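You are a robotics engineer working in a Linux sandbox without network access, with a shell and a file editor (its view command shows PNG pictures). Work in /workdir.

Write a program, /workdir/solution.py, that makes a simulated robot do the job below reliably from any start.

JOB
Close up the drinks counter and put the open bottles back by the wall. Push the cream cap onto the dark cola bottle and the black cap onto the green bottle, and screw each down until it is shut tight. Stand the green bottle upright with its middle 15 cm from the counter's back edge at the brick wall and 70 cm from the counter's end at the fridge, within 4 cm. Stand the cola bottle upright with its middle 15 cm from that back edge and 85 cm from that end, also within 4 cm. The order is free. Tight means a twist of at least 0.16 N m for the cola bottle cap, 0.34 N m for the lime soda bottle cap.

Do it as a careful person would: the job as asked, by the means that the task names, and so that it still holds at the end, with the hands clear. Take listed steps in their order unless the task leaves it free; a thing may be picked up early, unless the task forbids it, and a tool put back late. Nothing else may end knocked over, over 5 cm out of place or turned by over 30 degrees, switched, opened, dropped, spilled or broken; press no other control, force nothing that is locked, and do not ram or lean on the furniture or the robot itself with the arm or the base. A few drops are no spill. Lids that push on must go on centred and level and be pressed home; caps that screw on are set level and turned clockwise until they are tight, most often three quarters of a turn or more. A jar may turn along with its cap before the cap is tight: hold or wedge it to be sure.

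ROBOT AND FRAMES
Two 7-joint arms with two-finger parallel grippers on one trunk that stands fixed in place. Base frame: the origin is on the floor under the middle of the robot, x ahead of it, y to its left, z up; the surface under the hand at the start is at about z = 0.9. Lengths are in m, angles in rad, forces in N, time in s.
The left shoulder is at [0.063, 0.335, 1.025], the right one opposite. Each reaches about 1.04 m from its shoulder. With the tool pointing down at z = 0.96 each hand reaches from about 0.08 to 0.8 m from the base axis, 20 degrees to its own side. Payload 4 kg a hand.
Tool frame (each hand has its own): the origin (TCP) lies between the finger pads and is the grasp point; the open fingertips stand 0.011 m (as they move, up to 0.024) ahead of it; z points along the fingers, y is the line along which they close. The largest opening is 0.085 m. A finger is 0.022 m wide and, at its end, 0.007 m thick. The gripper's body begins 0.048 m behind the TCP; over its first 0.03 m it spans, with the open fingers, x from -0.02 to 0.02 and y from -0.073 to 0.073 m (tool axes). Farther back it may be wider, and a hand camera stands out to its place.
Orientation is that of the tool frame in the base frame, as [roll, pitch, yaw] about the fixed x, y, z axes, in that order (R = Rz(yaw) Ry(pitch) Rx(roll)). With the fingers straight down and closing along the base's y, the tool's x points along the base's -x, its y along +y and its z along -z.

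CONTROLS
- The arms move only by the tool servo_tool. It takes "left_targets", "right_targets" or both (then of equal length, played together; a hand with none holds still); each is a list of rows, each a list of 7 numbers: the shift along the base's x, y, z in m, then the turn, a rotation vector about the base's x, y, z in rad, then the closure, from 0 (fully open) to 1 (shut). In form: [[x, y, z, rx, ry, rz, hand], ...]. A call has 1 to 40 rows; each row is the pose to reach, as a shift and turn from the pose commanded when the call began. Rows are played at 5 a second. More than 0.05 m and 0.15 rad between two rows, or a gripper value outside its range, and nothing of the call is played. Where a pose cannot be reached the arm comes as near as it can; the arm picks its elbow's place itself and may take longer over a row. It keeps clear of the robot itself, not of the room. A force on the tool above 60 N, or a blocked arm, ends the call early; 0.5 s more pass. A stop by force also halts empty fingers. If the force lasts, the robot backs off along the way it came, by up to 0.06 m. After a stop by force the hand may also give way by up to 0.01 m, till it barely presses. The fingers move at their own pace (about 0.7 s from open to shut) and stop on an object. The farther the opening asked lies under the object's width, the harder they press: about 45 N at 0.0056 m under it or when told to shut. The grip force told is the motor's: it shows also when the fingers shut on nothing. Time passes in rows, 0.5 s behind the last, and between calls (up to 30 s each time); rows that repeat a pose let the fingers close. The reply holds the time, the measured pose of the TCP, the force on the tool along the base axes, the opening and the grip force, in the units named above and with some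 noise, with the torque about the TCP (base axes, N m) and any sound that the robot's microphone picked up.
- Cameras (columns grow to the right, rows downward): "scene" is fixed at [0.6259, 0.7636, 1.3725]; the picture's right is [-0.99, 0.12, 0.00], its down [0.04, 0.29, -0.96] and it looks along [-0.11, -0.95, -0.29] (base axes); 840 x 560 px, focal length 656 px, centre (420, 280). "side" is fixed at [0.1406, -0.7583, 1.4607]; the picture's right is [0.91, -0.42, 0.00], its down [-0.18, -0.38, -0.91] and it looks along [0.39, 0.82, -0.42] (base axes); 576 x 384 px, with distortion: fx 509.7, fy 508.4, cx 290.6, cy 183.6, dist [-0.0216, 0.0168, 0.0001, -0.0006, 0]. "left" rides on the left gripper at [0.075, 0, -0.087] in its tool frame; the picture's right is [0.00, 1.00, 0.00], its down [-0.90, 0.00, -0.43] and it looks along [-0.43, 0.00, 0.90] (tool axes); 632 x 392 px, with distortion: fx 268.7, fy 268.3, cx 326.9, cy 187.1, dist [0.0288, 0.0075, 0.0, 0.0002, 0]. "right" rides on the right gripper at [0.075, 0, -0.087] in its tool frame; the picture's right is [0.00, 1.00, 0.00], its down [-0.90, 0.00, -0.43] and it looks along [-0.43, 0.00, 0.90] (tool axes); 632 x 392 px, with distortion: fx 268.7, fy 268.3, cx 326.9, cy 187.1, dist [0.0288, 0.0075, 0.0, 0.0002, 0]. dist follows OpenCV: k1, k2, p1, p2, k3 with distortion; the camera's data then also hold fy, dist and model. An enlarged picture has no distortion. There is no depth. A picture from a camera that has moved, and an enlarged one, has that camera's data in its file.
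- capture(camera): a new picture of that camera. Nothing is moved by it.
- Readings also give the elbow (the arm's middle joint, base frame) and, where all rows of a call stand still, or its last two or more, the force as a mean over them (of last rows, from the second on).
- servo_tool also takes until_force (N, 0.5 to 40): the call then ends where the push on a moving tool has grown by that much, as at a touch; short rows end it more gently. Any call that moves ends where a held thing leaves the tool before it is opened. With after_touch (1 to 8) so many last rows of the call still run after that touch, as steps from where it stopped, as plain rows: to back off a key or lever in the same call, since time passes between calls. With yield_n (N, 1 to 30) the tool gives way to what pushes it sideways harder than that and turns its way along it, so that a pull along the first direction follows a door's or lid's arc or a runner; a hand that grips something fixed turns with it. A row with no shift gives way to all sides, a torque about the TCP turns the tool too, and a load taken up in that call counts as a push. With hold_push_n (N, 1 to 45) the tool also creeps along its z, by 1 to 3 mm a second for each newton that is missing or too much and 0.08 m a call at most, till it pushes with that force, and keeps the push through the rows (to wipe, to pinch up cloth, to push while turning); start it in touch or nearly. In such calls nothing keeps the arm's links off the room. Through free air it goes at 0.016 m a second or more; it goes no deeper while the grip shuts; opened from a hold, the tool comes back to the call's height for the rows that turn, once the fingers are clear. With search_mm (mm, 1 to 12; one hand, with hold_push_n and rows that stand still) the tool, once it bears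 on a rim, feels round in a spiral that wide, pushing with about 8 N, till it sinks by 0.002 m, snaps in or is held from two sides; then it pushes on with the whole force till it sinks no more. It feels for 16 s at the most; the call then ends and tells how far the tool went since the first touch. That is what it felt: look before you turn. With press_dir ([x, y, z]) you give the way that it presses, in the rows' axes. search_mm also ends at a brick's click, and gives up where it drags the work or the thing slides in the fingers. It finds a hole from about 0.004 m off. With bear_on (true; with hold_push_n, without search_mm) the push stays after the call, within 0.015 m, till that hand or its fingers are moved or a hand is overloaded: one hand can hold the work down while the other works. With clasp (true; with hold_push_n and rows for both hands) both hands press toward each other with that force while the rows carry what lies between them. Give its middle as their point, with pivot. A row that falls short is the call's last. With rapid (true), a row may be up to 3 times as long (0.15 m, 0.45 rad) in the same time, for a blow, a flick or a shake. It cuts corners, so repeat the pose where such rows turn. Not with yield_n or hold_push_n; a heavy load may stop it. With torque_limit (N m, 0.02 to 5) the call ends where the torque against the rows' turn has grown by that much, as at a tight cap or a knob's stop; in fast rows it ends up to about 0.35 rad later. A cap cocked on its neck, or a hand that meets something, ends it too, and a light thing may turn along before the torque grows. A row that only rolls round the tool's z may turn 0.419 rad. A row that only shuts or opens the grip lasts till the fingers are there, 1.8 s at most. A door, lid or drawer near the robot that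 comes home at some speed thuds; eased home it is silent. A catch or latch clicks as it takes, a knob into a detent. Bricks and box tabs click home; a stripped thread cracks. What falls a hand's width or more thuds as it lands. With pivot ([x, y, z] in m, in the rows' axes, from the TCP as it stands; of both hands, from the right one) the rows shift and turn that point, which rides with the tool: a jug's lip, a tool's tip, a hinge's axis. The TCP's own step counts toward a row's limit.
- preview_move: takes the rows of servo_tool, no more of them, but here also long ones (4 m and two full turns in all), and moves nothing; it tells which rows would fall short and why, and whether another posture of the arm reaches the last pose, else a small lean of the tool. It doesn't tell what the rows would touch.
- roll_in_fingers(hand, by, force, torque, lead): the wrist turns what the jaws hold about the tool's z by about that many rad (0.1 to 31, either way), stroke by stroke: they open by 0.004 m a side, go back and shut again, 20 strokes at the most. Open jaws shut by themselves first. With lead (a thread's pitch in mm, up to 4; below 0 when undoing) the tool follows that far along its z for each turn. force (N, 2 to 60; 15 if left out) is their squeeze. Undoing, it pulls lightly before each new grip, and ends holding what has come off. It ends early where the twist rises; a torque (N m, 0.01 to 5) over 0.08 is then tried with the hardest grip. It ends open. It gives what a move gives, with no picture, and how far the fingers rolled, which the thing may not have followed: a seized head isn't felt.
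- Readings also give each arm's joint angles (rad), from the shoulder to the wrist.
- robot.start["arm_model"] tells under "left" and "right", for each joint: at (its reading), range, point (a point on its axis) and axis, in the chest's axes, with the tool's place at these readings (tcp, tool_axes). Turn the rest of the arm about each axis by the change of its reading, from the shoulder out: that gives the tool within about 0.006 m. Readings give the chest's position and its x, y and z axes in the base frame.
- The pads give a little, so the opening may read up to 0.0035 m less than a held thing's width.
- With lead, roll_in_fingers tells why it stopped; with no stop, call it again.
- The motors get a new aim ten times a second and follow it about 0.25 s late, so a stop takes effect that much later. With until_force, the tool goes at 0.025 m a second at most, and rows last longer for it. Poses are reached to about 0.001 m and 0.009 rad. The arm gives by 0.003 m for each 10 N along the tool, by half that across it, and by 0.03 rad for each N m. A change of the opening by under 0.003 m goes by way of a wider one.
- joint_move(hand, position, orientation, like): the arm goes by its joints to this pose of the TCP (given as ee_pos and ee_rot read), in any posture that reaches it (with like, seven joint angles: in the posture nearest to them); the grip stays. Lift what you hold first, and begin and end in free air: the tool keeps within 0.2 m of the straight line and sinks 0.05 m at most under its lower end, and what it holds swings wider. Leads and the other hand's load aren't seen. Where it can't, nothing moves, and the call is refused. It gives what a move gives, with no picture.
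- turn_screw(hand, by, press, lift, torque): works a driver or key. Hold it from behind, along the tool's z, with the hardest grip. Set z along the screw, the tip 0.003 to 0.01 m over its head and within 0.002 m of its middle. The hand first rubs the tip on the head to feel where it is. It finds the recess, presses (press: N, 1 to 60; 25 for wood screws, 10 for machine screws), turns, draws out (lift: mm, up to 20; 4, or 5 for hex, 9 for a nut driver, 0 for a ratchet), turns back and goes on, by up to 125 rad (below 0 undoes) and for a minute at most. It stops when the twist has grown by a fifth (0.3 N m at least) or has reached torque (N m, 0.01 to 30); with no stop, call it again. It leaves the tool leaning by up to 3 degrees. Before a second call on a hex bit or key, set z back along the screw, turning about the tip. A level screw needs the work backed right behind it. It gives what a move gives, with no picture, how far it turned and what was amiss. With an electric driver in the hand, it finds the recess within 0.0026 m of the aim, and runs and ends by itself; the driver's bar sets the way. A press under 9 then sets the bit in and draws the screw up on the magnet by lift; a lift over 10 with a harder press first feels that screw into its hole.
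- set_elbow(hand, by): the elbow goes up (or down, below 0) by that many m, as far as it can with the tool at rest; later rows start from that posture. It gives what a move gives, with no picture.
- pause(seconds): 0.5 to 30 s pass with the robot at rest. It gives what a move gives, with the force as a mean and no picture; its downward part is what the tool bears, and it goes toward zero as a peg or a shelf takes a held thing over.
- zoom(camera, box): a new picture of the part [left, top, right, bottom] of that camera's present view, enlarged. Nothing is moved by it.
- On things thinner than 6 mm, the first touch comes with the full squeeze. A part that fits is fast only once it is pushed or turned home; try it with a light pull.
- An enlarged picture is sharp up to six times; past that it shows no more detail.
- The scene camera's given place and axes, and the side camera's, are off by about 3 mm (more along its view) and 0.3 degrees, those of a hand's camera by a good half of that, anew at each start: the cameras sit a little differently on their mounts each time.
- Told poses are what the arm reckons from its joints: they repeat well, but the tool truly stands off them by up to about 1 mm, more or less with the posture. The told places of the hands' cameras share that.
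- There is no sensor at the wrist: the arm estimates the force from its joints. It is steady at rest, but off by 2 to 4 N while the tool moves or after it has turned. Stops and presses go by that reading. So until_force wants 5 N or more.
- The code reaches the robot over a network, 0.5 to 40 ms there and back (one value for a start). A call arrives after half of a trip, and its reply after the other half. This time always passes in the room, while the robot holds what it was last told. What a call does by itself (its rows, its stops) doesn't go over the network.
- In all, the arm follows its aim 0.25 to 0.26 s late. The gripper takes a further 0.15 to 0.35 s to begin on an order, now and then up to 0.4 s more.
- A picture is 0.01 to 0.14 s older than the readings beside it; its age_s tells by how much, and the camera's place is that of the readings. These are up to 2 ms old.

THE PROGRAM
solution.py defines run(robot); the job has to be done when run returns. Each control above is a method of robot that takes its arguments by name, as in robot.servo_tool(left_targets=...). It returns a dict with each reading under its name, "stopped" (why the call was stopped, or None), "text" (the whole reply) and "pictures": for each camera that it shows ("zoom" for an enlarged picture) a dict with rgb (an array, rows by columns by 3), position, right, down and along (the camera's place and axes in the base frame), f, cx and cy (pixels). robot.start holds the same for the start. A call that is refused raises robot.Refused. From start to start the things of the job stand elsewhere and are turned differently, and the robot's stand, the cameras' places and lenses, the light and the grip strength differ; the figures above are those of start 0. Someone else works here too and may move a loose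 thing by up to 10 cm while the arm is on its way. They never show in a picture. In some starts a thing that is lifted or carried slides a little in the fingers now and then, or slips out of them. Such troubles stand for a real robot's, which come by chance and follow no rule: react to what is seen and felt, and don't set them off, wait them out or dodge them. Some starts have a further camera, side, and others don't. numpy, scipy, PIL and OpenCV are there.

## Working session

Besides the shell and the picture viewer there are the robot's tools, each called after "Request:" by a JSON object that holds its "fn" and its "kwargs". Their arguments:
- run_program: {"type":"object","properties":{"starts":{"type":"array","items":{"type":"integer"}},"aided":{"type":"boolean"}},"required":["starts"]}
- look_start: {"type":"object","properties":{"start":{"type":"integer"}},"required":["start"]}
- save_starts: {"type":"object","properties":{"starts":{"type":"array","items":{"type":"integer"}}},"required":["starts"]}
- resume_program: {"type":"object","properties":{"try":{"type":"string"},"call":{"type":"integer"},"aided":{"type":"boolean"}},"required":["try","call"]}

Start 0 reads:
t: 0.0
left_ee_pos: [0.3587, 0.1145, 1.2071]
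left_ee_rot: [3.141, 0.0, 3.141]
left_ft_force: [0.0, 0.0, 0.0]
left_moment: [0.0, 0.0, 0.0]
left_finger_gap: 0.0851
left_grasp_force: 0.1
left_joint angles: [0.522, 0.155, -0.126, 1.175, 0.019, 1.813, 2.499]
left_elbow: [0.118, 0.303, 1.441]
right_ee_pos: [0.3261, -0.1876, 1.2073]
right_ee_rot: [-3.142, 0.0, 3.141]
right_ft_force: [0.0, 0.0, 0.0]
right_moment: [0.0, 0.0, 0.0]
right_finger_gap: 0.0851
right_grasp_force: 0.1
right_joint angles: [0.684, -0.017, 0.192, 1.358, 0.003, 1.798, 2.651]
right_elbow: [0.0591, -0.3381, 1.446]
chest position: [-0.0, -0.0, 1.025]
chest axes: [[1.0, -0.0002, 0.0], [0.0002, 1.0, 0.0], [0.0, 0.0, 1.0]]
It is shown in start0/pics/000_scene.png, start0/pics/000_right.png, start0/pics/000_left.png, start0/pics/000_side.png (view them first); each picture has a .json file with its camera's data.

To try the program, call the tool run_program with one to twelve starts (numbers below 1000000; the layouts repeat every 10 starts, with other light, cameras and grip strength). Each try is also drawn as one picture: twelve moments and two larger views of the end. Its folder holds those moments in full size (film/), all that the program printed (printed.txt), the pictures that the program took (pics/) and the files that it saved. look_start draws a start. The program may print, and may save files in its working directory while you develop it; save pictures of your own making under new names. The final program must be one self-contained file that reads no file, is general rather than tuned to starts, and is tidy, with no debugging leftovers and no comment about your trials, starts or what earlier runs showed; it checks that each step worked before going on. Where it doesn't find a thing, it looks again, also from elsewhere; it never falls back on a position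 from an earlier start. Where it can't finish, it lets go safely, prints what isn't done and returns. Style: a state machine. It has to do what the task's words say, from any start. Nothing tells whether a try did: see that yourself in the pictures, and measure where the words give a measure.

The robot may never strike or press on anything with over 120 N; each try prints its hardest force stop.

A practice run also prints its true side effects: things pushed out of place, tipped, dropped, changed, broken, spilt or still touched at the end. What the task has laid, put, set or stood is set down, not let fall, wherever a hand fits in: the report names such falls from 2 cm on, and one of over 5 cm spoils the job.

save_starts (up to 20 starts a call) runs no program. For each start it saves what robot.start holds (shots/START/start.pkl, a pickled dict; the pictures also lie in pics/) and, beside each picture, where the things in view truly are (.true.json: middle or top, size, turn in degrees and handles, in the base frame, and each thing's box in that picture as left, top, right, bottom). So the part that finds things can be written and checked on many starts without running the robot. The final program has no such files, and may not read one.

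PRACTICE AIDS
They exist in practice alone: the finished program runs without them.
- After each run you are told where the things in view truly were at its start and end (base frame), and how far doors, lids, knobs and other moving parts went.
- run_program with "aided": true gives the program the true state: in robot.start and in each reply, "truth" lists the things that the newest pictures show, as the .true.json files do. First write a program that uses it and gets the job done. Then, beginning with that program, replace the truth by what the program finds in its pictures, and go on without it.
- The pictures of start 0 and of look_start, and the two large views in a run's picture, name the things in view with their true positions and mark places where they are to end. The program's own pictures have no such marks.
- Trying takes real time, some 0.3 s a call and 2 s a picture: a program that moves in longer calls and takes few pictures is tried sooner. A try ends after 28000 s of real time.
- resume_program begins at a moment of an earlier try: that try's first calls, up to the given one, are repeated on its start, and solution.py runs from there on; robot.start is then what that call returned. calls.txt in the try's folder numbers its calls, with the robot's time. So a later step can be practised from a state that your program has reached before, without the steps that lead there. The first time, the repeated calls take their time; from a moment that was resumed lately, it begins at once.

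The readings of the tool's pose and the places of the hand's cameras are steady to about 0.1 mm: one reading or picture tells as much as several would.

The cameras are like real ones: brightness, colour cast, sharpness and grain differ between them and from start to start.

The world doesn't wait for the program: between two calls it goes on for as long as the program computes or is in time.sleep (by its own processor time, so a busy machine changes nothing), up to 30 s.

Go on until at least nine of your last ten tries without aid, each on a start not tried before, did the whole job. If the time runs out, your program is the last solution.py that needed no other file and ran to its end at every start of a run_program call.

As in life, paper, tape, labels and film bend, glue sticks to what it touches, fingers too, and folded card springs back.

```bash
cd /workdir; ls -laR . | head -50; cat start0/pics/*.json; nproc; python3 -V
```

```text
.:
total 16
drwxr-xr-x  4 agent agent 4096 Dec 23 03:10 .
drwxr-xr-x 22 root  root  4096 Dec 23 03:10 ..
drwxr-xr-x  2 agent agent 4096 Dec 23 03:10 pics
drwxr-xr-x  3 agent agent 4096 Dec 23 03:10 start0

./pics:
total 8
drwxr-xr-x 2 agent agent 4096 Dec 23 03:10 .
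drwxr-xr-x 4 agent agent 4096 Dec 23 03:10 ..

./start0:
total 12
drwxr-xr-x 3 agent agent 4096 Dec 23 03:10 .
drwxr-xr-x 4 agent agent 4096 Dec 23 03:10 ..
drwxr-xr-x 2 agent agent 4096 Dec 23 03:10 pics

./start0/pics:
total 1424
drwxr-xr-x 2 agent agent   4096 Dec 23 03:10 .
drwxr-xr-x 3 agent agent   4096 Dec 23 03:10 ..
-rw-r--r-- 1 agent agent    266 Jan  1  1970 000_left.json
-rw-r--r-- 1 agent agent 297786 Jan  1  1970 000_left.png
-rw-r--r-- 1 agent agent    269 Jan  1  1970 000_right.json
-rw-r--r-- 1 agent agent 307491 Jan  1  1970 000_right.png
-rw-r--r-- 1 agent agent    197 Jan  1  1970 000_scene.json
-rw-r--r-- 1 agent agent 526730 Jan  1  1970 000_scene.png
-rw-r--r-- 1 agent agent    278 Jan  1  1970 000_side.json
-rw-r--r-- 1 agent agent 294231 Jan  1  1970 000_side.png
{"position": [0.2838, 0.115, 1.2944], "right": [0.0002, 1.0, 0.0002], "down": [0.902, -0.0003, 0.4318], "along": [0.4318, 0.0001, -0.902], "f": 268.7, "cx": 326.9, "cy": 187.1, "fy": 268.3, "dist": [0.0288, 0.0075, 0.0, 0.0002, 0], "model": "radial", "age_s": 0.049}{"position": [0.2501, -0.1879, 1.2939], "right": [0.0004, 1.0, 0.0013], "down": [0.9019, -0.0009, 0.4319], "along": [0.4319, 0.001, -0.9019], "f": 268.7, "cx": 326.9, "cy": 187.1, "fy": 268.3, "dist": [0.0288, 0.0075, 0.0, 0.0002, 0], "model": "radial", "age_s": 0.045}{"position": [0.6259, 0.7636, 1.3725], "right": [-0.9928, 0.1199, 0.0], "down": [0.0353, 0.292, -0.9558], "along": [-0.1146, -0.9489, -0.2941], "f": 656.5, "cx": 420.0, "cy": 280.0, "age_s": 0.081}{"position": [0.1406, -0.7583, 1.4607], "right": [0.9054, -0.4245, 0.0], "down": [-0.1773, -0.3781, -0.9087], "along": [0.3857, 0.8227, -0.4175], "f": 509.7, "cx": 290.6, "cy": 183.6, "fy": 508.4, "dist": [-0.0216, 0.0168, 0.0001, -0.0006, 0], "model": "radial", "age_s":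 0.076}2
Python 3.13.15
```

View /workdir/start0/pics/000_scene.png

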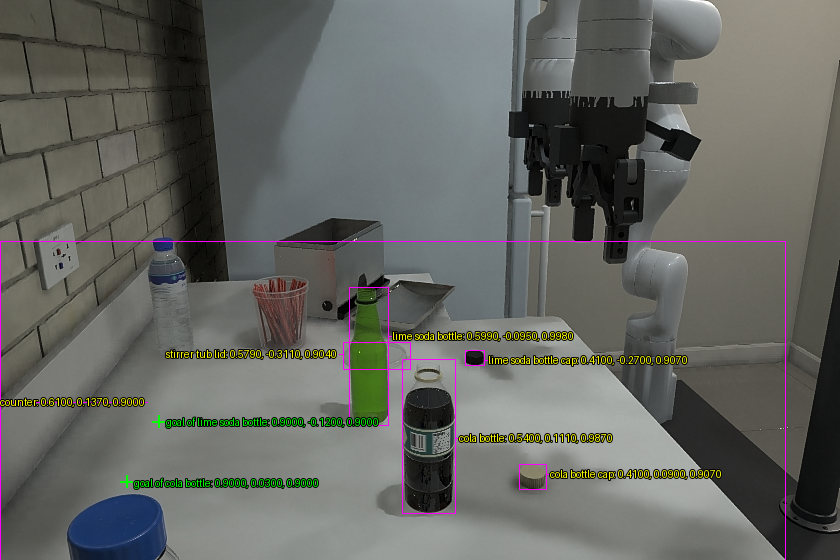

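View /workdir/start0/pics/000_right.png

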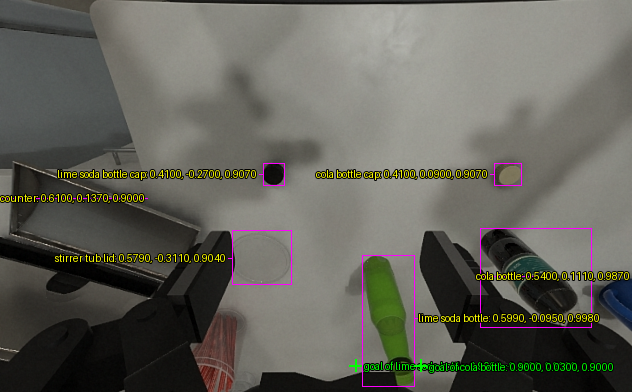

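View /workdir/start0/pics/000_left.png

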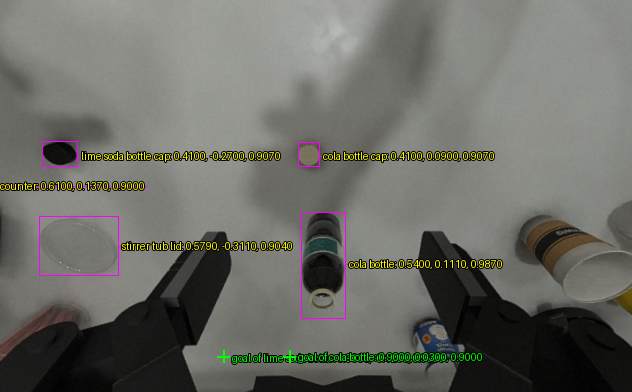

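View /workdir/start0/pics/000_side.png

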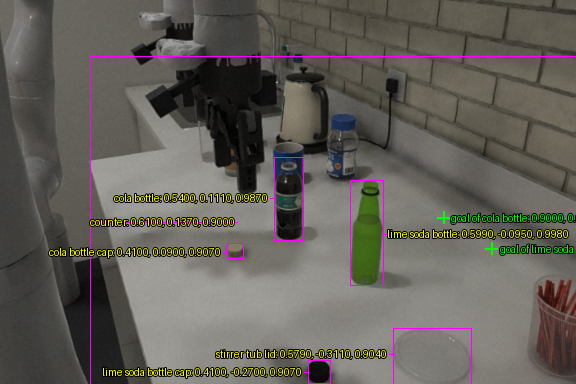

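Request:
{"fn": "save_starts", "kwargs": {"starts": [0,1,2,3,4,5,6,7,8,9,10,11,12,13,14,15,16,17,18,19]}}

```text
shots/0: start.pkl, pics/000_scene.true.json, pics/000_right.true.json, pics/000_left.true.json, pics/000_side.true.json
shots/1: start.pkl, pics/000_scene.true.json, pics/000_right.true.json, pics/000_left.true.json, pics/000_side.true.json
shots/2: start.pkl, pics/000_scene.true.json, pics/000_right.true.json, pics/000_left.true.json, pics/000_side.true.json
shots/3: start.pkl, pics/000_scene.true.json, pics/000_right.true.json, pics/000_left.true.json, pics/000_side.true.json
shots/4: start.pkl, pics/000_scene.true.json, pics/000_right.true.json, pics/000_left.true.json, pics/000_side.true.json
shots/5: start.pkl, pics/000_scene.true.json, pics/000_right.true.json, pics/000_left.true.json, pics/000_side.true.json
shots/6: start.pkl, pics/000_scene.true.json, pics/000_right.true.json, pics/000_left.true.json, pics/000_side.true.json
shots/7: start.pkl, pics/000_scene.true.json, pics/000_right.true.json, pics/000_left.true.json, pics/000_side.true.json
shots/8: start.pkl, pics/000_scene.true.json, pics/000_right.true.json, pics/000_left.true.json, pics/000_side.true.json
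shots/9: start.pkl, pics/000_scene.true.json, pics/000_right.true.json, pics/000_left.true.json, pics/000_side.true.json
shots/10: start.pkl, pics/000_scene.true.json, pics/000_right.true.json, pics/000_left.true.json, pics/000_side.true.json
shots/11: start.pkl, pics/000_scene.true.json, pics/000_right.true.json, pics/000_left.true.json, pics/000_side.true.json
shots/12: start.pkl, pics/000_scene.true.json, pics/000_right.true.json, pics/000_left.true.json, pics/000_side.true.json
shots/13: start.pkl, pics/000_scene.true.json, pics/000_right.true.json, pics/000_left.true.json, pics/000_side.true.json
shots/14: start.pkl, pics/000_scene.true.json, pics/000_right.true.json, pics/000_left.true.json, pics/000_side.true.json
shots/15: start.pkl, pics/000_scene.true.json, pics/000_right.true.json, pics/000_left.true.json, pics/000_side.true.json
shots/16: start.pkl, pics/000_scene.true.json, pics/000_right.true.json, pics/000_left.true.json, pics/000_side.true.json
shots/17: start.pkl, pics/000_scene.true.json, pics/000_right.true.json, pics/000_left.true.json, pics/000_side.true.json
shots/18: start.pkl, pics/000_scene.true.json, pics/000_right.true.json, pics/000_left.true.json, pics/000_side.true.json
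shots/19: start.pkl, pics/000_scene.true.json, pics/000_right.true.json, pics/000_left.true.json, pics/000_side.true.json
```

```bash
cd /workdir; ls shots/0 shots/0/pics; cat shots/0/pics/000_scene.true.json; echo; python3 -c "
import pickle
d=pickle.load(open('shots/0/start.pkl','rb'))
for k,v in d.items():
    if k=='pictures':
        for c,p in v.items(): print(c,{a:(b if a!='rgb' else b.shape) for a,b in p.items()})
    else: print(k,':',v)
"
```

```text
shots/0:
pics
start.pkl

shots/0/pics:
000_left.json
000_left.png
000_left.true.json
000_right.json
000_right.png
000_right.true.json
000_scene.json
000_scene.png
000_scene.true.json
000_side.json
000_side.png
000_side.true.json
{"time_s": 0.0, "things": [{"name": "cola bottle", "centre": [0.54, 0.111, 0.987], "size": [0.058, 0.058, 0.175], "yaw": 59.0, "tilt": 0, "foot_top_z": [0.9, 1.075], "box": [402, 359, 455, 513]}, {"name": "lime soda bottle", "centre": [0.599, -0.095, 0.998], "size": [0.053, 0.053, 0.196], "yaw": 37.0, "tilt": 0, "foot_top_z": [0.9, 1.096], "box": [349, 287, 388, 425]}, {"name": "counter", "top": [0.61, 0.137, 0.9], "size": [1.217, 0.832], "yaw": -90.0, "box": [0, 241, 785, 560]}, {"name": "cola bottle cap", "centre": [0.41, 0.09, 0.907], "size": [0.032, 0.032, 0.015], "yaw": -90.0, "tilt": 0, "foot_top_z": [0.9, 0.915], "box": [519, 464, 546, 489]}, {"name": "lime soda bottle cap", "centre": [0.41, -0.27, 0.907], "size": [0.032, 0.032, 0.015], "yaw": -90.0, "tilt": 0, "foot_top_z": [0.9, 0.915], "box": [465, 350, 484, 365]}, {"name": "stirrer tub lid", "centre": [0.579, -0.311, 0.904], "size": [0.112, 0.118, 0.008], "yaw": -90.0, "tilt": 0, "foot_top_z": [0.9, 0.908], "box": [343, 342, 410, 369]}]}
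stopped : None
text : t: 0.0
left_ee_pos: [0.3587, 0.1145, 1.2071]
left_ee_rot: [3.141, 0.0, 3.141]
left_ft_force: [0.0, 0.0, 0.0]
left_moment: [0.0, 0.0, 0.0]
left_finger_gap: 0.0851
left_grasp_force: 0.1
left_joint angles: [0.522, 0.155, -0.126, 1.175, 0.019, 1.813, 2.499]
left_elbow: [0.118, 0.303, 1.441]
right_ee_pos: [0.3261, -0.1876, 1.2073]
right_ee_rot: [-3.142, 0.0, 3.141]
right_ft_force: [0.0, 0.0, 0.0]
right_moment: [0.0, 0.0, 0.0]
right_finger_gap: 0.0851
right_grasp_force: 0.1
right_joint angles: [0.684, -0.017, 0.192, 1.358, 0.003, 1.798, 2.651]
right_elbow: [0.0591, -0.3381, 1.446]
chest position: [-0.0, -0.0, 1.025]
chest axes: [[1.0, -0.0002, 0.0], [0.0002, 1.0, 0.0], [0.0, 0.0, 1.0]]
t : 0.0
left_ee_pos : [0.3587, 0.1145, 1.2071]
left_ee_rot : [3.141, 0.0, 3.141]
left_ft_force : [0.0, 0.0, 0.0]
left_moment : [0.0, 0.0, 0.0]
left_finger_gap : 0.0851
left_grasp_force : 0.1
left_joint angles : [0.522, 0.155, -0.126, 1.175, 0.019, 1.813, 2.499]
left_elbow : [0.118, 0.303, 1.441]
right_ee_pos : [0.3261, -0.1876, 1.2073]
right_ee_rot : [-3.142, 0.0, 3.141]
right_ft_force : [0.0, 0.0, 0.0]
right_moment : [0.0, 0.0, 0.0]
right_finger_gap : 0.0851
right_grasp_force : 0.1
right_joint angles : [0.684, -0.017, 0.192, 1.358, 0.003, 1.798, 2.651]
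right_elbow : [0.0591, -0.3381, 1.446]
chest position : [-0.0, -0.0, 1.025]
chest axes : [[1.0, -0.0002, 0.0], [0.0002, 1.0, 0.0], [0.0, 0.0, 1.0]]
scene {'position': array([0.6259, 0.7636, 1.3725]), 'right': array([-0.9928,  0.1199,  0.    ]), 'down': array([ 0.0353,  0.292 , -0.9558]), 'along': array([-0.1146, -0.9489, -0.2941]), 'f': 656.5, 'cx': 420.0, 'cy': 280.0, 'age_s': 0.081, 'rgb': (560, 840, 3)}
right {'position': array([ 0.2501, -0.1879,  1.2939]), 'right': array([4.0e-04, 1.0e+00, 1.3e-03]), 'down': array([ 9.019e-01, -9.000e-04,  4.319e-01]), 'along': array([ 0.4319,  0.001 , -0.9019]), 'f': 268.7, 'cx': 326.9, 'cy': 187.1, 'fy': 268.3, 'dist': array([0.0288, 0.0075, 0.    , 0.0002, 0.    ]), 'model': 'radial', 'age_s': 0.045, 'rgb': (392, 632, 3)}
left {'position': array([0.2838, 0.115 , 1.2944]), 'right': array([2.e-04, 1.e+00, 2.e-04]), 'down': array([ 9.020e-01, -3.000e-04,  4.318e-01]), 'along': array([ 4.318e-01,  1.000e-04, -9.020e-01]), 'f': 268.7, 'cx': 326.9, 'cy': 187.1, 'fy': 268.3, 'dist': array([0.0288, 0.0075, 0.    , 0.0002, 0.    ]), 'model': 'radial', 'age_s': 0.049, 'rgb': (392, 632, 3)}
side {'position': array([ 0.1406, -0.7583,  1.4607]), 'right': array([ 0.9054, -0.4245,  0.    ]), 'down': array([-0.1773, -0.3781, -0.9087]), 'along': array([ 0.3857,  0.8227, -0.4175]), 'f': 509.7, 'cx': 290.6, 'cy': 183.6, 'fy': 508.4, 'dist': array([-0.0216,  0.0168,  0.0001, -0.0006,  0.    ]), 'model': 'radial', 'age_s': 0.076, 'rgb': (384, 576, 3)}
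arm_model : {'left': {'at': [0.52168, 0.15481, -0.12636, 1.17391, 0.0199, 1.81357, 2.49984], 'range': [[-3.05433, 3.05433], [-2.19911, 2.19911], [-3.05433, 3.05433], [0.03491, 2.53073], [-3.05433, 3.05433], [-2.04204, 2.04204], [-3.05433, 3.05433]], 'point': [[0.06, 0.33, -0.1284], [0.0627, 0.3347, 0.0], [0.094, 0.324, 0.2079], [0.1183, 0.3028, 0.4159], [0.2765, 0.1766, 0.4662], [0.3587, 0.1149, 0.4917], [0.3587, 0.1147, 0.3242]], 'axis': [[0.0, 0.0, -1.0], [0.4983, 0.867, 0.0], [0.1337, -0.0768, 0.988], [0.6023, 0.798, -0.0194], [0.7775, -0.5809, 0.2408], [0.5986, 0.8011, -0.0001], [0.0003, -0.0003, -1.0]], 'slides': [False, False, False, False, False, False, False], 'tcp': [0.3587, 0.1147, 0.1822], 'tool_axes': [[-1.0, -0.0001, -0.0003], [-0.0001, 1.0, -0.0003], [0.0003, -0.0003, -1.0]]}, 'right': {'at': [0.68347, -0.01658, 0.19234, 1.35874, 0.00297, 1.79839, 2.65098], 'range': [[-3.05433, 3.05433], [-2.19911, 2.19911], [-3.05433, 3.05433], [0.03491, 2.53073], [-3.05433, 3.05433], [-2.04204, 2.04204], [-3.05433, 3.05433]], 'point': [[0.06, -0.33, -0.1284], [0.0634, -0.3342, 0.0], [0.0647, -0.3413, 0.2104], [0.059, -0.3379, 0.4207], [0.2351, -0.2367, 0.4679], [0.326, -0.1879, 0.4919], [0.326, -0.1877, 0.3245]], 'axis': [[0.0, 0.0, 1.0], [-0.6314, 0.7754, 0.0], [0.0129, 0.0105, -0.9999], [-0.4717, 0.8818, 0.0032], [-0.8592, -0.4588, -0.2264], [-0.4711, 0.8821, 0.0002], [-0.0006, -0.0006, 1.0]], 'slides': [False, False, False, False, False, False, False], 'tcp': [0.3261, -0.1876, 0.1824], 'tool_axes': [[-1.0, 0.0001, -0.0006], [0.0001, 1.0, 0.0006], [0.0006, 0.0006, -1.0]]}}
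```

```bash
cd /workdir; python3 -c "
import pickle,json
for s in range(20):
    d=pickle.load(open(f'shots/{s}/start.pkl','rb'))
    print('==',s,d['left_ee_pos'],d['right_ee_pos'],d['chest position'], d['left_ee_rot'],d['right_ee_rot'])
    for c,p in d['pictures'].items(): print('   ',c,p['position'],p['along'],p['f'],p['rgb'].shape)
    seen={}
    for c in d['pictures']:
        t=json.load(open(f'shots/{s}/pics/000_{c}.true.json'))
        if s==0 and c=='scene': print(type(t))
        for o in (t if isinstance(t,list) else t.get('things',t)):
            seen[o['name']]=o
    for n,o in seen.items(): print('      ',{k:v for k,v in o.items() if k!='box'})
" | head -150
```

```text
== 0 [0.3587, 0.1145, 1.2071] [0.3261, -0.1876, 1.2073] [-0.0, -0.0, 1.025] [3.141, 0.0, 3.141] [-3.142, 0.0, 3.141]
    scene [0.6259 0.7636 1.3725] [-0.1146 -0.9489 -0.2941] 656.5 (560, 840, 3)
    right [ 0.2501 -0.1879  1.2939] [ 0.4319  0.001  -0.9019] 268.7 (392, 632, 3)
    left [0.2838 0.115  1.2944] [ 4.318e-01  1.000e-04 -9.020e-01] 268.7 (392, 632, 3)
    side [ 0.1406 -0.7583  1.4607] [ 0.3857  0.8227 -0.4175] 509.7 (384, 576, 3)
<class 'dict'>
       {'name': 'cola bottle', 'centre': [0.54, 0.111, 0.987], 'size': [0.058, 0.058, 0.175], 'yaw': 59.0, 'tilt': 0, 'foot_top_z': [0.9, 1.075]}
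       {'name': 'lime soda bottle', 'centre': [0.599, -0.095, 0.998], 'size': [0.053, 0.053, 0.196], 'yaw': 37.0, 'tilt': 0, 'foot_top_z': [0.9, 1.096]}
       {'name': 'counter', 'top': [0.61, 0.137, 0.9], 'size': [1.217, 0.832], 'yaw': -90.0}
       {'name': 'cola bottle cap', 'centre': [0.41, 0.09, 0.907], 'size': [0.032, 0.032, 0.015], 'yaw': -90.0, 'tilt': 0, 'foot_top_z': [0.9, 0.915]}
       {'name': 'lime soda bottle cap', 'centre': [0.41, -0.27, 0.907], 'size': [0.032, 0.032, 0.015], 'yaw': -90.0, 'tilt': 0, 'foot_top_z': [0.9, 0.915]}
       {'name': 'stirrer tub lid', 'centre': [0.579, -0.311, 0.904], 'size': [0.112, 0.118, 0.008], 'yaw': -90.0, 'tilt': 0, 'foot_top_z': [0.9, 0.908]}
== 1 [0.3306, 0.18, 1.2071] [0.3639, -0.094, 1.2068] [-0.0001, 0.0, 1.0249] [3.141, 0.0, 3.142] [3.141, -0.002, 3.142]
    scene [0.0721 1.1992 1.3641] [ 0.3428 -0.9171 -0.2035] 769.3 (560, 840, 3)
    right [ 0.2895 -0.0943  1.2936] [ 0.4304  0.001  -0.9027] 268.7 (392, 632, 3)
    left [0.2554 0.1798 1.2944] [ 4.323e-01  4.000e-04 -9.017e-01] 268.7 (392, 632, 3)
    side [ 0.8615 -0.7391  1.3031] [-0.2936  0.9297 -0.2226] 524.2 (384, 576, 3)
       {'name': 'cola bottle', 'centre': [0.525, 0.186, 0.987], 'size': [0.058, 0.058, 0.175], 'yaw': -92.0, 'tilt': 0, 'foot_top_z': [0.9, 1.075]}
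       {'name': 'lime soda bottle', 'centre': [0.496, 0.085, 0.998], 'size': [0.053, 0.053, 0.196], 'yaw': 103.0, 'tilt': 0, 'foot_top_z': [0.9, 1.096]}
       {'name': 'counter', 'top': [0.61, 0.138, 0.9], 'size': [1.217, 0.832], 'yaw': -90.0}
       {'name': 'lime soda bottle cap', 'centre': [0.41, -0.099, 0.907], 'size': [0.032, 0.032, 0.015], 'yaw': -90.0, 'tilt': 0, 'foot_top_z': [0.9, 0.915]}
       {'name': 'cola bottle cap', 'centre': [0.41, 0.261, 0.907], 'size': [0.032, 0.032, 0.015], 'yaw': -90.0, 'tilt': 0, 'foot_top_z': [0.9, 0.915]}
       {'name': 'stirrer tub lid', 'centre': [0.579, -0.31, 0.904], 'size': [0.112, 0.118, 0.008], 'yaw': -90.0, 'tilt': 0, 'foot_top_z': [0.9, 0.908]}
== 2 [0.3743, 0.0375, 1.243] [0.3323, -0.3177, 1.2069] [-0.0, 0.0001, 1.0248] [-3.14, 0.002, 3.141] [3.141, 0.0, 3.141]
    scene [ 0.3595 -0.2249  2.0351] [ 0.0706  0.1757 -0.9819] 734.8 (560, 840, 3)
    right [ 0.2571 -0.3183  1.2936] [ 4.315e-01 -3.000e-04 -9.021e-01] 268.7 (392, 632, 3)
    left [0.2993 0.0375 1.3305] [ 0.433  -0.0011 -0.9014] 268.7 (392, 632, 3)
    side [0.8098 0.757  1.3582] [-0.3647 -0.8892 -0.2763] 418.0 (384, 576, 3)
       {'name': 'cola bottle', 'centre': [0.285, -0.159, 0.987], 'size': [0.058, 0.058, 0.175], 'yaw': 67.0, 'tilt': 0, 'foot_top_z': [0.9, 1.075]}
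       {'name': 'lime soda bottle', 'centre': [0.402, -0.277, 0.998], 'size': [0.053, 0.053, 0.196], 'yaw': 120.0, 'tilt': 0, 'foot_top_z': [0.9, 1.096]}
       {'name': 'counter', 'top': [0.61, 0.087, 0.9], 'size': [1.217, 0.832], 'yaw': -90.0}
       {'name': 'lime soda bottle cap', 'centre': [0.328, -0.26, 0.907], 'size': [0.032, 0.032, 0.015], 'yaw': -90.0, 'tilt': 0, 'foot_top_z': [0.9, 0.915]}
       {'name': 'cola bottle cap', 'centre': [0.328, 0.1, 0.907], 'size': [0.032, 0.032, 0.015], 'yaw': -90.0, 'tilt': 0, 'foot_top_z': [0.9, 0.915]}
       {'name': 'stirrer tub lid', 'centre': [0.579, -0.361, 0.904], 'size': [0.112, 0.118, 0.008], 'yaw': -90.0, 'tilt': 0, 'foot_top_z': [0.9, 0.908]}
       {'name': 'straw dispenser lid', 'centre': [0.503, -0.588, 0.914], 'size': [0.257, 0.137, 0.028], 'yaw': -117.0, 'tilt': 180, 'foot_top_z': [0.9, 0.928]}
== 3 [0.3183, 0.2009, 1.207] [0.365, -0.0891, 1.2066] [0.0001, -0.0, 1.025] [3.141, 0.0, -3.141] [3.141, -0.002, -3.141]
    scene [ 0.422  -0.5592  1.7544] [ 0.1728  0.6703 -0.7217] 769.3 (560, 840, 3)
    right [ 0.2897 -0.0897  1.2934] [ 4.273e-01 -6.000e-04 -9.041e-01] 268.7 (392, 632, 3)
    left [0.2428 0.2011 1.2944] [ 4.289e-01 -7.000e-04 -9.034e-01] 268.7 (392, 632, 3)
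    side [0.2743 0.2587 1.963 ] [ 0.3349 -0.255  -0.9071] 464.2 (384, 576, 3)
       {'name': 'cola bottle', 'centre': [0.491, 0.109, 0.987], 'size': [0.058, 0.058, 0.175], 'yaw': 138.0, 'tilt': 0, 'foot_top_z': [0.9, 1.075]}
       {'name': 'lime soda bottle', 'centre': [0.673, 0.061, 0.998], 'size': [0.053, 0.053, 0.196], 'yaw': 42.0, 'tilt': 0, 'foot_top_z': [0.9, 1.096]}
       {'name': 'counter', 'top': [0.66, 0.137, 0.9], 'size': [1.217, 0.832], 'yaw': -90.0}
       {'name': 'lime soda bottle cap', 'centre': [0.46, -0.094, 0.907], 'size': [0.032, 0.032, 0.015], 'yaw': -90.0, 'tilt': 0, 'foot_top_z': [0.9, 0.915]}
       {'name': 'cola bottle cap', 'centre': [0.46, 0.266, 0.907], 'size': [0.032, 0.032, 0.015], 'yaw': -90.0, 'tilt': 0, 'foot_top_z': [0.9, 0.915]}
== 4 [0.3443, 0.1535, 1.207] [0.3611, -0.1066, 1.2071] [0.0001, 0.0001, 1.0248] [-3.141, 0.002, -3.14] [-3.142, 0.0, 3.14]
    scene [0.8009 1.2199 1.3442] [-0.2286 -0.9581 -0.1727] 769.3 (560, 840, 3)
    right [ 0.2857 -0.1053  1.2935] [ 0.4305 -0.     -0.9026] 268.7 (392, 632, 3)
    left [0.2693 0.1536 1.2945] [ 0.431   0.0013 -0.9023] 268.7 (392, 632, 3)
    side [-0.1368  1.0738  1.3442] [ 0.5357 -0.8186 -0.2073] 524.2 (384, 576, 3)
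       {'name': 'cola bottle', 'centre': [0.366, 0.096, 0.987], 'size': [0.058, 0.058, 0.175], 'yaw': -27.0, 'tilt': 0, 'foot_top_z': [0.9, 1.075]}
       {'name': 'lime soda bottle', 'centre': [0.667, 0.078, 0.998], 'size': [0.053, 0.053, 0.196], 'yaw': -17.0, 'tilt': 0, 'foot_top_z': [0.9, 1.096]}
       {'name': 'counter', 'top': [0.61, 0.087, 0.9], 'size': [1.217, 0.832], 'yaw': -90.0}
       {'name': 'lime soda bottle cap', 'centre': [0.41, -0.16, 0.907], 'size': [0.032, 0.032, 0.015], 'yaw': -90.0, 'tilt': 0, 'foot_top_z': [0.9, 0.915]}
       {'name': 'cola bottle cap', 'centre': [0.41, 0.2, 0.907], 'size': [0.032, 0.032, 0.015], 'yaw': -90.0, 'tilt': 0, 'foot_top_z': [0.9, 0.915]}
       {'name': 'paper cup', 'centre': [0.55, 0.43, 0.956], 'size': [0.09, 0.088, 0.112], 'yaw': -90.0, 'tilt': 0, 'foot_top_z': [0.9, 1.012]}
       {'name': 'mug', 'centre': [0.65, 0.3, 0.947], 'size': [0.116, 0.078, 0.095], 'yaw': -110.0, 'tilt': 0, 'foot_top_z': [0.9, 0.995], 'handles': [[0.632, 0.25, 0.955]]}
== 5 [0.3629, 0.1002, 1.207] [0.3476, -0.3006, 1.2068] [-0.0, -0.0002, 1.0249] [3.141, 0.0, -3.141] [-3.14, -0.002, -3.14]
    scene [0.2183 0.823  1.287 ] [ 0.3144 -0.9287 -0.1967] 769.3 (560, 840, 3)
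    right [ 0.2733 -0.3014  1.2937] [ 0.4276 -0.0015 -0.904 ] 268.7 (392, 632, 3)
    left [0.2877 0.1001 1.2945] [ 4.294e-01 -9.000e-04 -9.032e-01] 268.7 (392, 632, 3)
    side [0.9273 0.7568 1.287 ] [-0.4824 -0.8562 -0.185 ] 442.8 (384, 576, 3)
       {'name': 'cola bottle', 'centre': [0.545, -0.027, 0.987], 'size': [0.058, 0.058, 0.175], 'yaw': -152.0, 'tilt': 0, 'foot_top_z': [0.9, 1.075]}
       {'name': 'lime soda bottle', 'centre': [0.397, -0.304, 0.998], 'size': [0.053, 0.053, 0.196], 'yaw': 64.0, 'tilt': 0, 'foot_top_z': [0.9, 1.096]}
       {'name': 'counter', 'top': [0.61, 0.137, 0.9], 'size': [1.217, 0.832], 'yaw': -90.0}
       {'name': 'cola bottle cap', 'centre': [0.329, 0.15, 0.907], 'size': [0.032, 0.032, 0.015], 'yaw': -90.0, 'tilt': 0, 'foot_top_z': [0.9, 0.915]}
       {'name': 'lime soda bottle cap', 'centre': [0.329, -0.21, 0.907], 'size': [0.032, 0.032, 0.015], 'yaw': -90.0, 'tilt': 0, 'foot_top_z': [0.9, 0.915]}
       {'name': 'stirrer tub lid', 'centre': [0.579, -0.311, 0.904], 'size': [0.112, 0.118, 0.008], 'yaw': -90.0, 'tilt': 0, 'foot_top_z': [0.9, 0.908]}
       {'name': 'straw dispenser lid', 'centre': [0.503, -0.538, 0.914], 'size': [0.257, 0.137, 0.028], 'yaw': -117.0, 'tilt': 180, 'foot_top_z': [0.9, 0.928]}
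== 6 [0.341, 0.1589, 1.2067] [0.3488, -0.1414, 1.2069] [-0.0, 0.0002, 1.0246] [-3.142, 0.0, -3.141] [3.142, 0.0, 3.141]
    scene [0.3742 0.0189 1.9993] [ 0.0919  0.0583 -0.9941] 588.0 (560, 840, 3)
    right [ 0.2733 -0.1407  1.2939] [ 0.4312 -0.0018 -0.9023] 268.7 (392, 632, 3)
    left [0.2661 0.1591 1.2944] [ 0.4312 -0.0012 -0.9023] 268.7 (392, 632, 3)
    side [0.9113 1.5672 1.3847] [-0.2437 -0.9568 -0.1585] 524.2 (384, 576, 3)
       {'name': 'cola bottle', 'centre': [0.641, 0.153, 0.987], 'size': [0.058, 0.058, 0.175], 'yaw': -71.0, 'tilt': 0, 'foot_top_z': [0.9, 1.075]}
       {'name': 'lime soda bottle', 'centre': [0.408, -0.005, 0.998], 'size': [0.053, 0.053, 0.196], 'yaw': -56.0, 'tilt': 0, 'foot_top_z': [0.9, 1.096]}
       {'name': 'counter', 'top': [0.61, 0.237, 0.9], 'size': [1.217, 0.832], 'yaw': -90.0}
       {'name': 'lime soda bottle cap', 'centre': [0.41, -0.164, 0.907], 'size': [0.032, 0.032, 0.015], 'yaw': -90.0, 'tilt': 0, 'foot_top_z': [0.9, 0.915]}
       {'name': 'cola bottle cap', 'centre': [0.41, 0.196, 0.907], 'size': [0.032, 0.032, 0.015], 'yaw': -90.0, 'tilt': 0, 'foot_top_z': [0.9, 0.915]}
       {'name': 'stirrer tub lid', 'centre': [0.579, -0.211, 0.904], 'size': [0.112, 0.118, 0.008], 'yaw': -90.0, 'tilt': 0, 'foot_top_z': [0.9, 0.908]}
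       {'name': 'straw dispenser lid', 'centre': [0.503, -0.438, 0.914], 'size': [0.257, 0.137, 0.028], 'yaw': -117.0, 'tilt': 180, 'foot_top_z': [0.9, 0.928]}
== 7 [0.3675, 0.0792, 1.2067] [0.374, -0.2677, 1.207] [-0.0, -0.0, 1.0247] [-3.136, 0.0, 3.136] [-3.142, 0.0, 3.142]
    scene [0.7863 1.1351 1.5059] [-0.241  -0.9224 -0.3019] 769.3 (560, 840, 3)
    right [ 0.2998 -0.267   1.2933] [ 0.4306 -0.0012 -0.9025] 268.7 (392, 632, 3)
    left [0.2927 0.08   1.2941] [ 0.4305 -0.0069 -0.9026] 268.7 (392, 632, 3)
    side [0.0528 0.7032 1.4063] [ 0.5453 -0.7509 -0.3725] 524.2 (384, 576, 3)
       {'name': 'cola bottle', 'centre': [0.394, -0.026, 0.987], 'size': [0.058, 0.058, 0.175], 'yaw': -146.0, 'tilt': 0, 'foot_top_z': [0.9, 1.075]}
       {'name': 'lime soda bottle', 'centre': [0.425, -0.207, 0.998], 'size': [0.053, 0.053, 0.196], 'yaw': -78.0, 'tilt': 0, 'foot_top_z': [0.9, 1.096]}
       {'name': 'counter', 'top': [0.61, 0.138, 0.9], 'size': [1.217, 0.832], 'yaw': -90.0}
       {'name': 'lime soda bottle cap', 'centre': [0.362, -0.21, 0.907], 'size': [0.032, 0.032, 0.015], 'yaw': -90.0, 'tilt': 0, 'foot_top_z': [0.9, 0.915]}
       {'name': 'cola bottle cap', 'centre': [0.362, 0.15, 0.907], 'size': [0.032, 0.032, 0.015], 'yaw': -90.0, 'tilt': 0, 'foot_top_z': [0.9, 0.915]}
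       {'name': 'stirrer tub lid', 'centre': [0.579, -0.31, 0.904], 'size': [0.112, 0.118, 0.008], 'yaw': -90.0, 'tilt': 0, 'foot_top_z': [0.9, 0.908]}
       {'name': 'straw dispenser lid', 'centre': [0.503, -0.538, 0.914], 'size': [0.257, 0.137, 0.028], 'yaw': -117.0, 'tilt': 180, 'foot_top_z': [0.9, 0.928]}
       {'name': 'coffee stirrer', 'centre': [0.72, -0.399, 0.957], 'size': [0.114, 0.005, 0.003], 'yaw': 144.0, 'tilt': 69, 'foot_top_z': [0.903, 1.01]}
== 8 [0.3625, 0.1013, 1.2072] [0.3518, -0.1329, 1.2071] [0.0, 0.0002, 1.0247] [3.141, 0.0, 3.141] [-3.141, 0.0, -3.142]
    scene [0.5886 0.8045 1.2764] [-0.1225 -0.9786 -0.1655] 632.7 (560, 840, 3)
    right [ 0.2778 -0.1329  1.2939] [ 0.4294 -0.0012 -0.9031] 268.7 (392, 632, 3)
    left [0.2873 0.1012 1.2946] [ 4.302e-01 -5.000e-04 -9.027e-01] 268.7 (392, 632, 3)
    side [-0.2776  0.879   1.3266] [ 0.6302 -0.7644 -0.1361] 524.2 (384, 576, 3)
       {'name': 'cola bottle', 'centre': [0.635, 0.024, 0.987], 'size': [0.058, 0.058, 0.175], 'yaw': 79.0, 'tilt': 0, 'foot_top_z': [0.9, 1.075]}
       {'name': 'lime soda bottle', 'centre': [0.516, -0.025, 0.998], 'size': [0.053, 0.053, 0.196], 'yaw': 92.0, 'tilt': 0, 'foot_top_z': [0.9, 1.096]}
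       {'name': 'counter', 'top': [0.61, 0.087, 0.9], 'size': [1.217, 0.832], 'yaw': -90.0}
       {'name': 'cola bottle cap', 'centre': [0.348, 0.1, 0.907], 'size': [0.032, 0.032, 0.015], 'yaw': -90.0, 'tilt': 0, 'foot_top_z': [0.9, 0.915]}
       {'name': 'lime soda bottle cap', 'centre': [0.348, -0.26, 0.907], 'size': [0.032, 0.032, 0.015], 'yaw': -90.0, 'tilt': 0, 'foot_top_z': [0.9, 0.915]}
       {'name': 'stirrer tub lid', 'centre': [0.579, -0.361, 0.904], 'size': [0.112, 0.118, 0.008], 'yaw': -90.0, 'tilt': 0, 'foot_top_z': [0.9, 0.908]}
       {'name': 'mug', 'centre': [0.65, 0.3, 0.947], 'size': [0.116, 0.078, 0.095], 'yaw': -110.0, 'tilt': 0, 'foot_top_z': [0.9, 0.995], 'handles': [[0.632, 0.25, 0.955]]}
== 9 [0.3372, 0.1669, 1.2069] [0.3598, -0.1111, 1.2071] [-0.0001, -0.0001, 1.0248] [3.141, 0.0, 3.142] [-3.142, 0.0, 3.14]
    scene [0.2662 0.7383 1.469 ] [ 0.2819 -0.8558 -0.4337] 714.2 (560, 840, 3)
    right [ 0.2849 -0.1102  1.2937] [ 4.298e-01  1.000e-04 -9.029e-01] 268.7 (392, 632, 3)
    left [0.2622 0.1669 1.2947] [ 4.291e-01  6.000e-04 -9.032e-01] 268.7 (392, 632, 3)
    side [0.8902 0.7349 1.3673] [-0.4055 -0.8631 -0.3012] 477.6 (384, 576, 3)
       {'name': 'cola bottle', 'centre': [0.518, 0.062, 0.987], 'size': [0.058, 0.058, 0.175], 'yaw': -165.0, 'tilt': 0, 'foot_top_z': [0.9, 1.075]}
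       {'name': 'lime soda bottle', 'centre': [0.635, 0.037, 0.998], 'size': [0.053, 0.053, 0.196], 'yaw': 14.0, 'tilt': 0, 'foot_top_z': [0.9, 1.096]}
       {'name': 'counter', 'top': [0.61, 0.187, 0.9], 'size': [1.217, 0.832], 'yaw': -90.0}
       {'name': 'cola bottle cap', 'centre': [0.41, 0.165, 0.907], 'size': [0.032, 0.032, 0.015], 'yaw': -90.0, 'tilt': 0, 'foot_top_z': [0.9, 0.915]}
       {'name': 'lime soda bottle cap', 'centre': [0.41, -0.195, 0.907], 'size': [0.032, 0.032, 0.015], 'yaw': -90.0, 'tilt': 0, 'foot_top_z': [0.9, 0.915]}
       {'name': 'stirrer tub lid', 'centre': [0.579, -0.261, 0.904], 'size': [0.112, 0.118, 0.008], 'yaw': -90.0, 'tilt': 0, 'foot_top_z': [0.9, 0.908]}
== 10 [0.3545, 0.1241, 1.2068] [0.3542, -0.127, 1.2069] [0.0, -0.0, 1.0249] [3.142, -0.002, 3.139] [-3.142, 0.0, -3.141]
    scene [0.019  0.9773 1.5008] [ 0.4721 -0.8172 -0.3305] 769.3 (560, 840, 3)
    right [ 0.2786 -0.1265  1.2936] [ 4.314e-01 -9.000e-04 -9.021e-01] 268.7 (392, 632, 3)
    left [0.2797 0.1244 1.2944] [ 0.4302 -0.0015 -0.9027] 268.7 (392, 632, 3)
    side [-0.8004 -1.5758  1.7632] [ 0.6051  0.7312 -0.315 ] 524.2 (384, 576, 3)
       {'name': 'cola bottle', 'centre': [0.54, 0.111, 0.987], 'size': [0.058, 0.058, 0.175], 'yaw': 59.0, 'tilt': 0, 'foot_top_z': [0.9, 1.075]}
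       {'name': 'lime soda bottle', 'centre': [0.599, -0.095, 0.998], 'size': [0.053, 0.053, 0.196], 'yaw': 37.0, 'tilt': 0, 'foot_top_z': [0.9, 1.096]}
       {'name': 'counter', 'top': [0.61, 0.137, 0.9], 'size': [1.217, 0.832], 'yaw': -90.0}
       {'name': 'cola bottle cap', 'centre': [0.41, 0.09, 0.907], 'size': [0.032, 0.032, 0.015], 'yaw': -90.0, 'tilt': 0, 'foot_top_z': [0.9, 0.915]}
       {'name': 'lime soda bottle cap', 'centre': [0.41, -0.27, 0.907], 'size': [0.032, 0.032, 0.015], 'yaw': -90.0, 'tilt': 0, 'foot_top_z': [0.9, 0.915]}
       {'name': 'stirrer tub lid', 'centre': [0.579, -0.311, 0.904], 'size': [0.112, 0.118, 0.008], 'yaw': -90.0, 'tilt': 0, 'foot_top_z': [0.9, 0.908]}
== 11 [0.3226, 0.1936, 1.2074] [0.3607, -0.1066, 1.2063] [-0.0, 0.0002, 1.0249] [3.141, 0.0, 3.14] [-3.14, -0.002, 3.14]
    scene [-1.0458  1.4149  1.6714] [ 0.7247 -0.6368 -0.2632] 769.3 (560, 840, 3)
    right [ 0.2861 -0.1056  1.2933] [ 0.4289 -0.0021 -0.9033] 268.7 (392, 632, 3)
    left [0.2475 0.1938 1.2949] [ 0.4312 -0.0012 -0.9023] 268.7 (392, 632, 3)
    side [0.1555 0.8071 1.4705] [ 0.3612 -0.827  -0.4308] 524.2 (384, 576, 3)
       {'name': 'cola bottle', 'centre': [0.525, 0.186, 0.987], 'size': [0.058, 0.058, 0.175], 'yaw': -92.0, 'tilt': 0, 'foot_top_z': [0.9, 1.075]}
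       {'name': 'lime soda bottle', 'centre': [0.496, 0.085, 0.998], 'size': [0.053, 0.053, 0.196], 'yaw': 103.0, 'tilt': 0, 'foot_top_z': [0.9, 1.096]}
       {'name': 'counter', 'top': [0.61, 0.137, 0.9], 'size': [1.217, 0.832], 'yaw': -90.0}
       {'name': 'lime soda bottle cap', 'centre': [0.41, -0.099, 0.907], 'size': [0.032, 0.032, 0.015], 'yaw': -90.0, 'tilt': 0, 'foot_top_z': [0.9, 0.915]}
       {'name': 'cola bottle cap', 'centre': [0.41, 0.261, 0.907], 'size': [0.032, 0.032, 0.015], 'yaw': -90.0, 'tilt': 0, 'foot_top_z': [0.9, 0.915]}
       {'name': 'stirrer tub lid', 'centre': [0.579, -0.311, 0.904], 'size': [0.112, 0.118, 0.008], 'yaw': -90.0, 'tilt': 0, 'foot_top_z': [0.9, 0.908]}
       {'name': 'paper cup', 'centre': [0.55, 0.48, 0.956], 'size': [0.09, 0.088, 0.112], 'yaw': -90.0, 'tilt': 0, 'foot_top_z': [0.9, 1.012]}
== 12 [0.4578, 0.0405, 1.2071] [0.2614, -0.2699, 1.2693] [-0.0001, -0.0002, 1.0249] [-3.14, 0.0, 3.142] [3.14, 0.0, -3.14]
    scene [ 0.3437 -0.1328  2.0453] [ 0.0436  0.1212 -0.9917] 657.0 (560, 840, 3)
    right [ 0.1857 -0.2695  1.3561] [ 0.4308  0.0029 -0.9024] 268.7 (392, 632, 3)
    left [0.3829 0.0409 1.2945] [ 4.310e-01 -1.000e-04 -9.024e-01] 268.7 (392, 632, 3)
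    side [0.3062 0.7848 1.4393] [ 0.1565 -0.9062 -0.3928] 460.0 (384, 576, 3)
       {'name': 'cola bottle', 'centre': [0.285, -0.159, 0.987], 'size': [0.058, 0.058, 0.175], 'yaw': 67.0, 'tilt': 0, 'foot_top_z': [0.9, 1.075]}
       {'name': 'lime soda bottle', 'centre': [0.402, -0.277, 0.998], 'size': [0.053, 0.053, 0.196], 'yaw': 120.0, 'tilt': 0, 'foot_top_z': [0.9, 1.096]}
       {'name': 'counter', 'top': [0.61, 0.087, 0.9], 'size': [1.217, 0.832], 'yaw': -90.0}
       {'name': 'cola bottle cap', 'centre': [0.328, 0.1, 0.907], 'size': [0.032, 0.032, 0.015], 'yaw': -90.0, 'tilt': 0, 'foot_top_z': [0.9, 0.915]}
       {'name': 'lime soda bottle cap', 'centre': [0.328, -0.26, 0.907], 'size': [0.032, 0.032, 0.015], 'yaw': -90.0, 'tilt': 0, 'foot_top_z': [0.9, 0.915]}Exception ignored on flushing sys.stdout:
BrokenPipeError: [Errno 32] Broken pipe
```

```bash
cd /workdir; mkdir -p tmp; cat > tmp/mont.py <<'E'
import pickle,sys,numpy as np,cv2
def mont(starts,out):
    rows=[]
    for s in starts:
        d=pickle.load(open(f'shots/{s}/start.pkl','rb'))
        ims=[]
        for c in ['scene','side','left','right']:
            if c in d['pictures']:
                im=d['pictures'][c]['rgb']
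            else: im=np.zeros((100,100,3),np.uint8)
            im=cv2.resize(im,(480,320),interpolation=cv2.INTER_AREA)
            cv2.putText(im,f'{s} {c}',(5,20),0,0.6,(255,255,0),2)
            ims.append(im)
        rows.append(np.hstack(ims))
    cv2.imwrite(out,np.vstack(rows)[:,:,::-1])
mont(range(1,6),'tmp/m1.png');mont(range(6,11),'tmp/m2.png');mont(range(11,16),'tmp/m3.png');mont(range(15,20),'tmp/m4.png')
E
python3 tmp/mont.py
```

```text
(no output)
```

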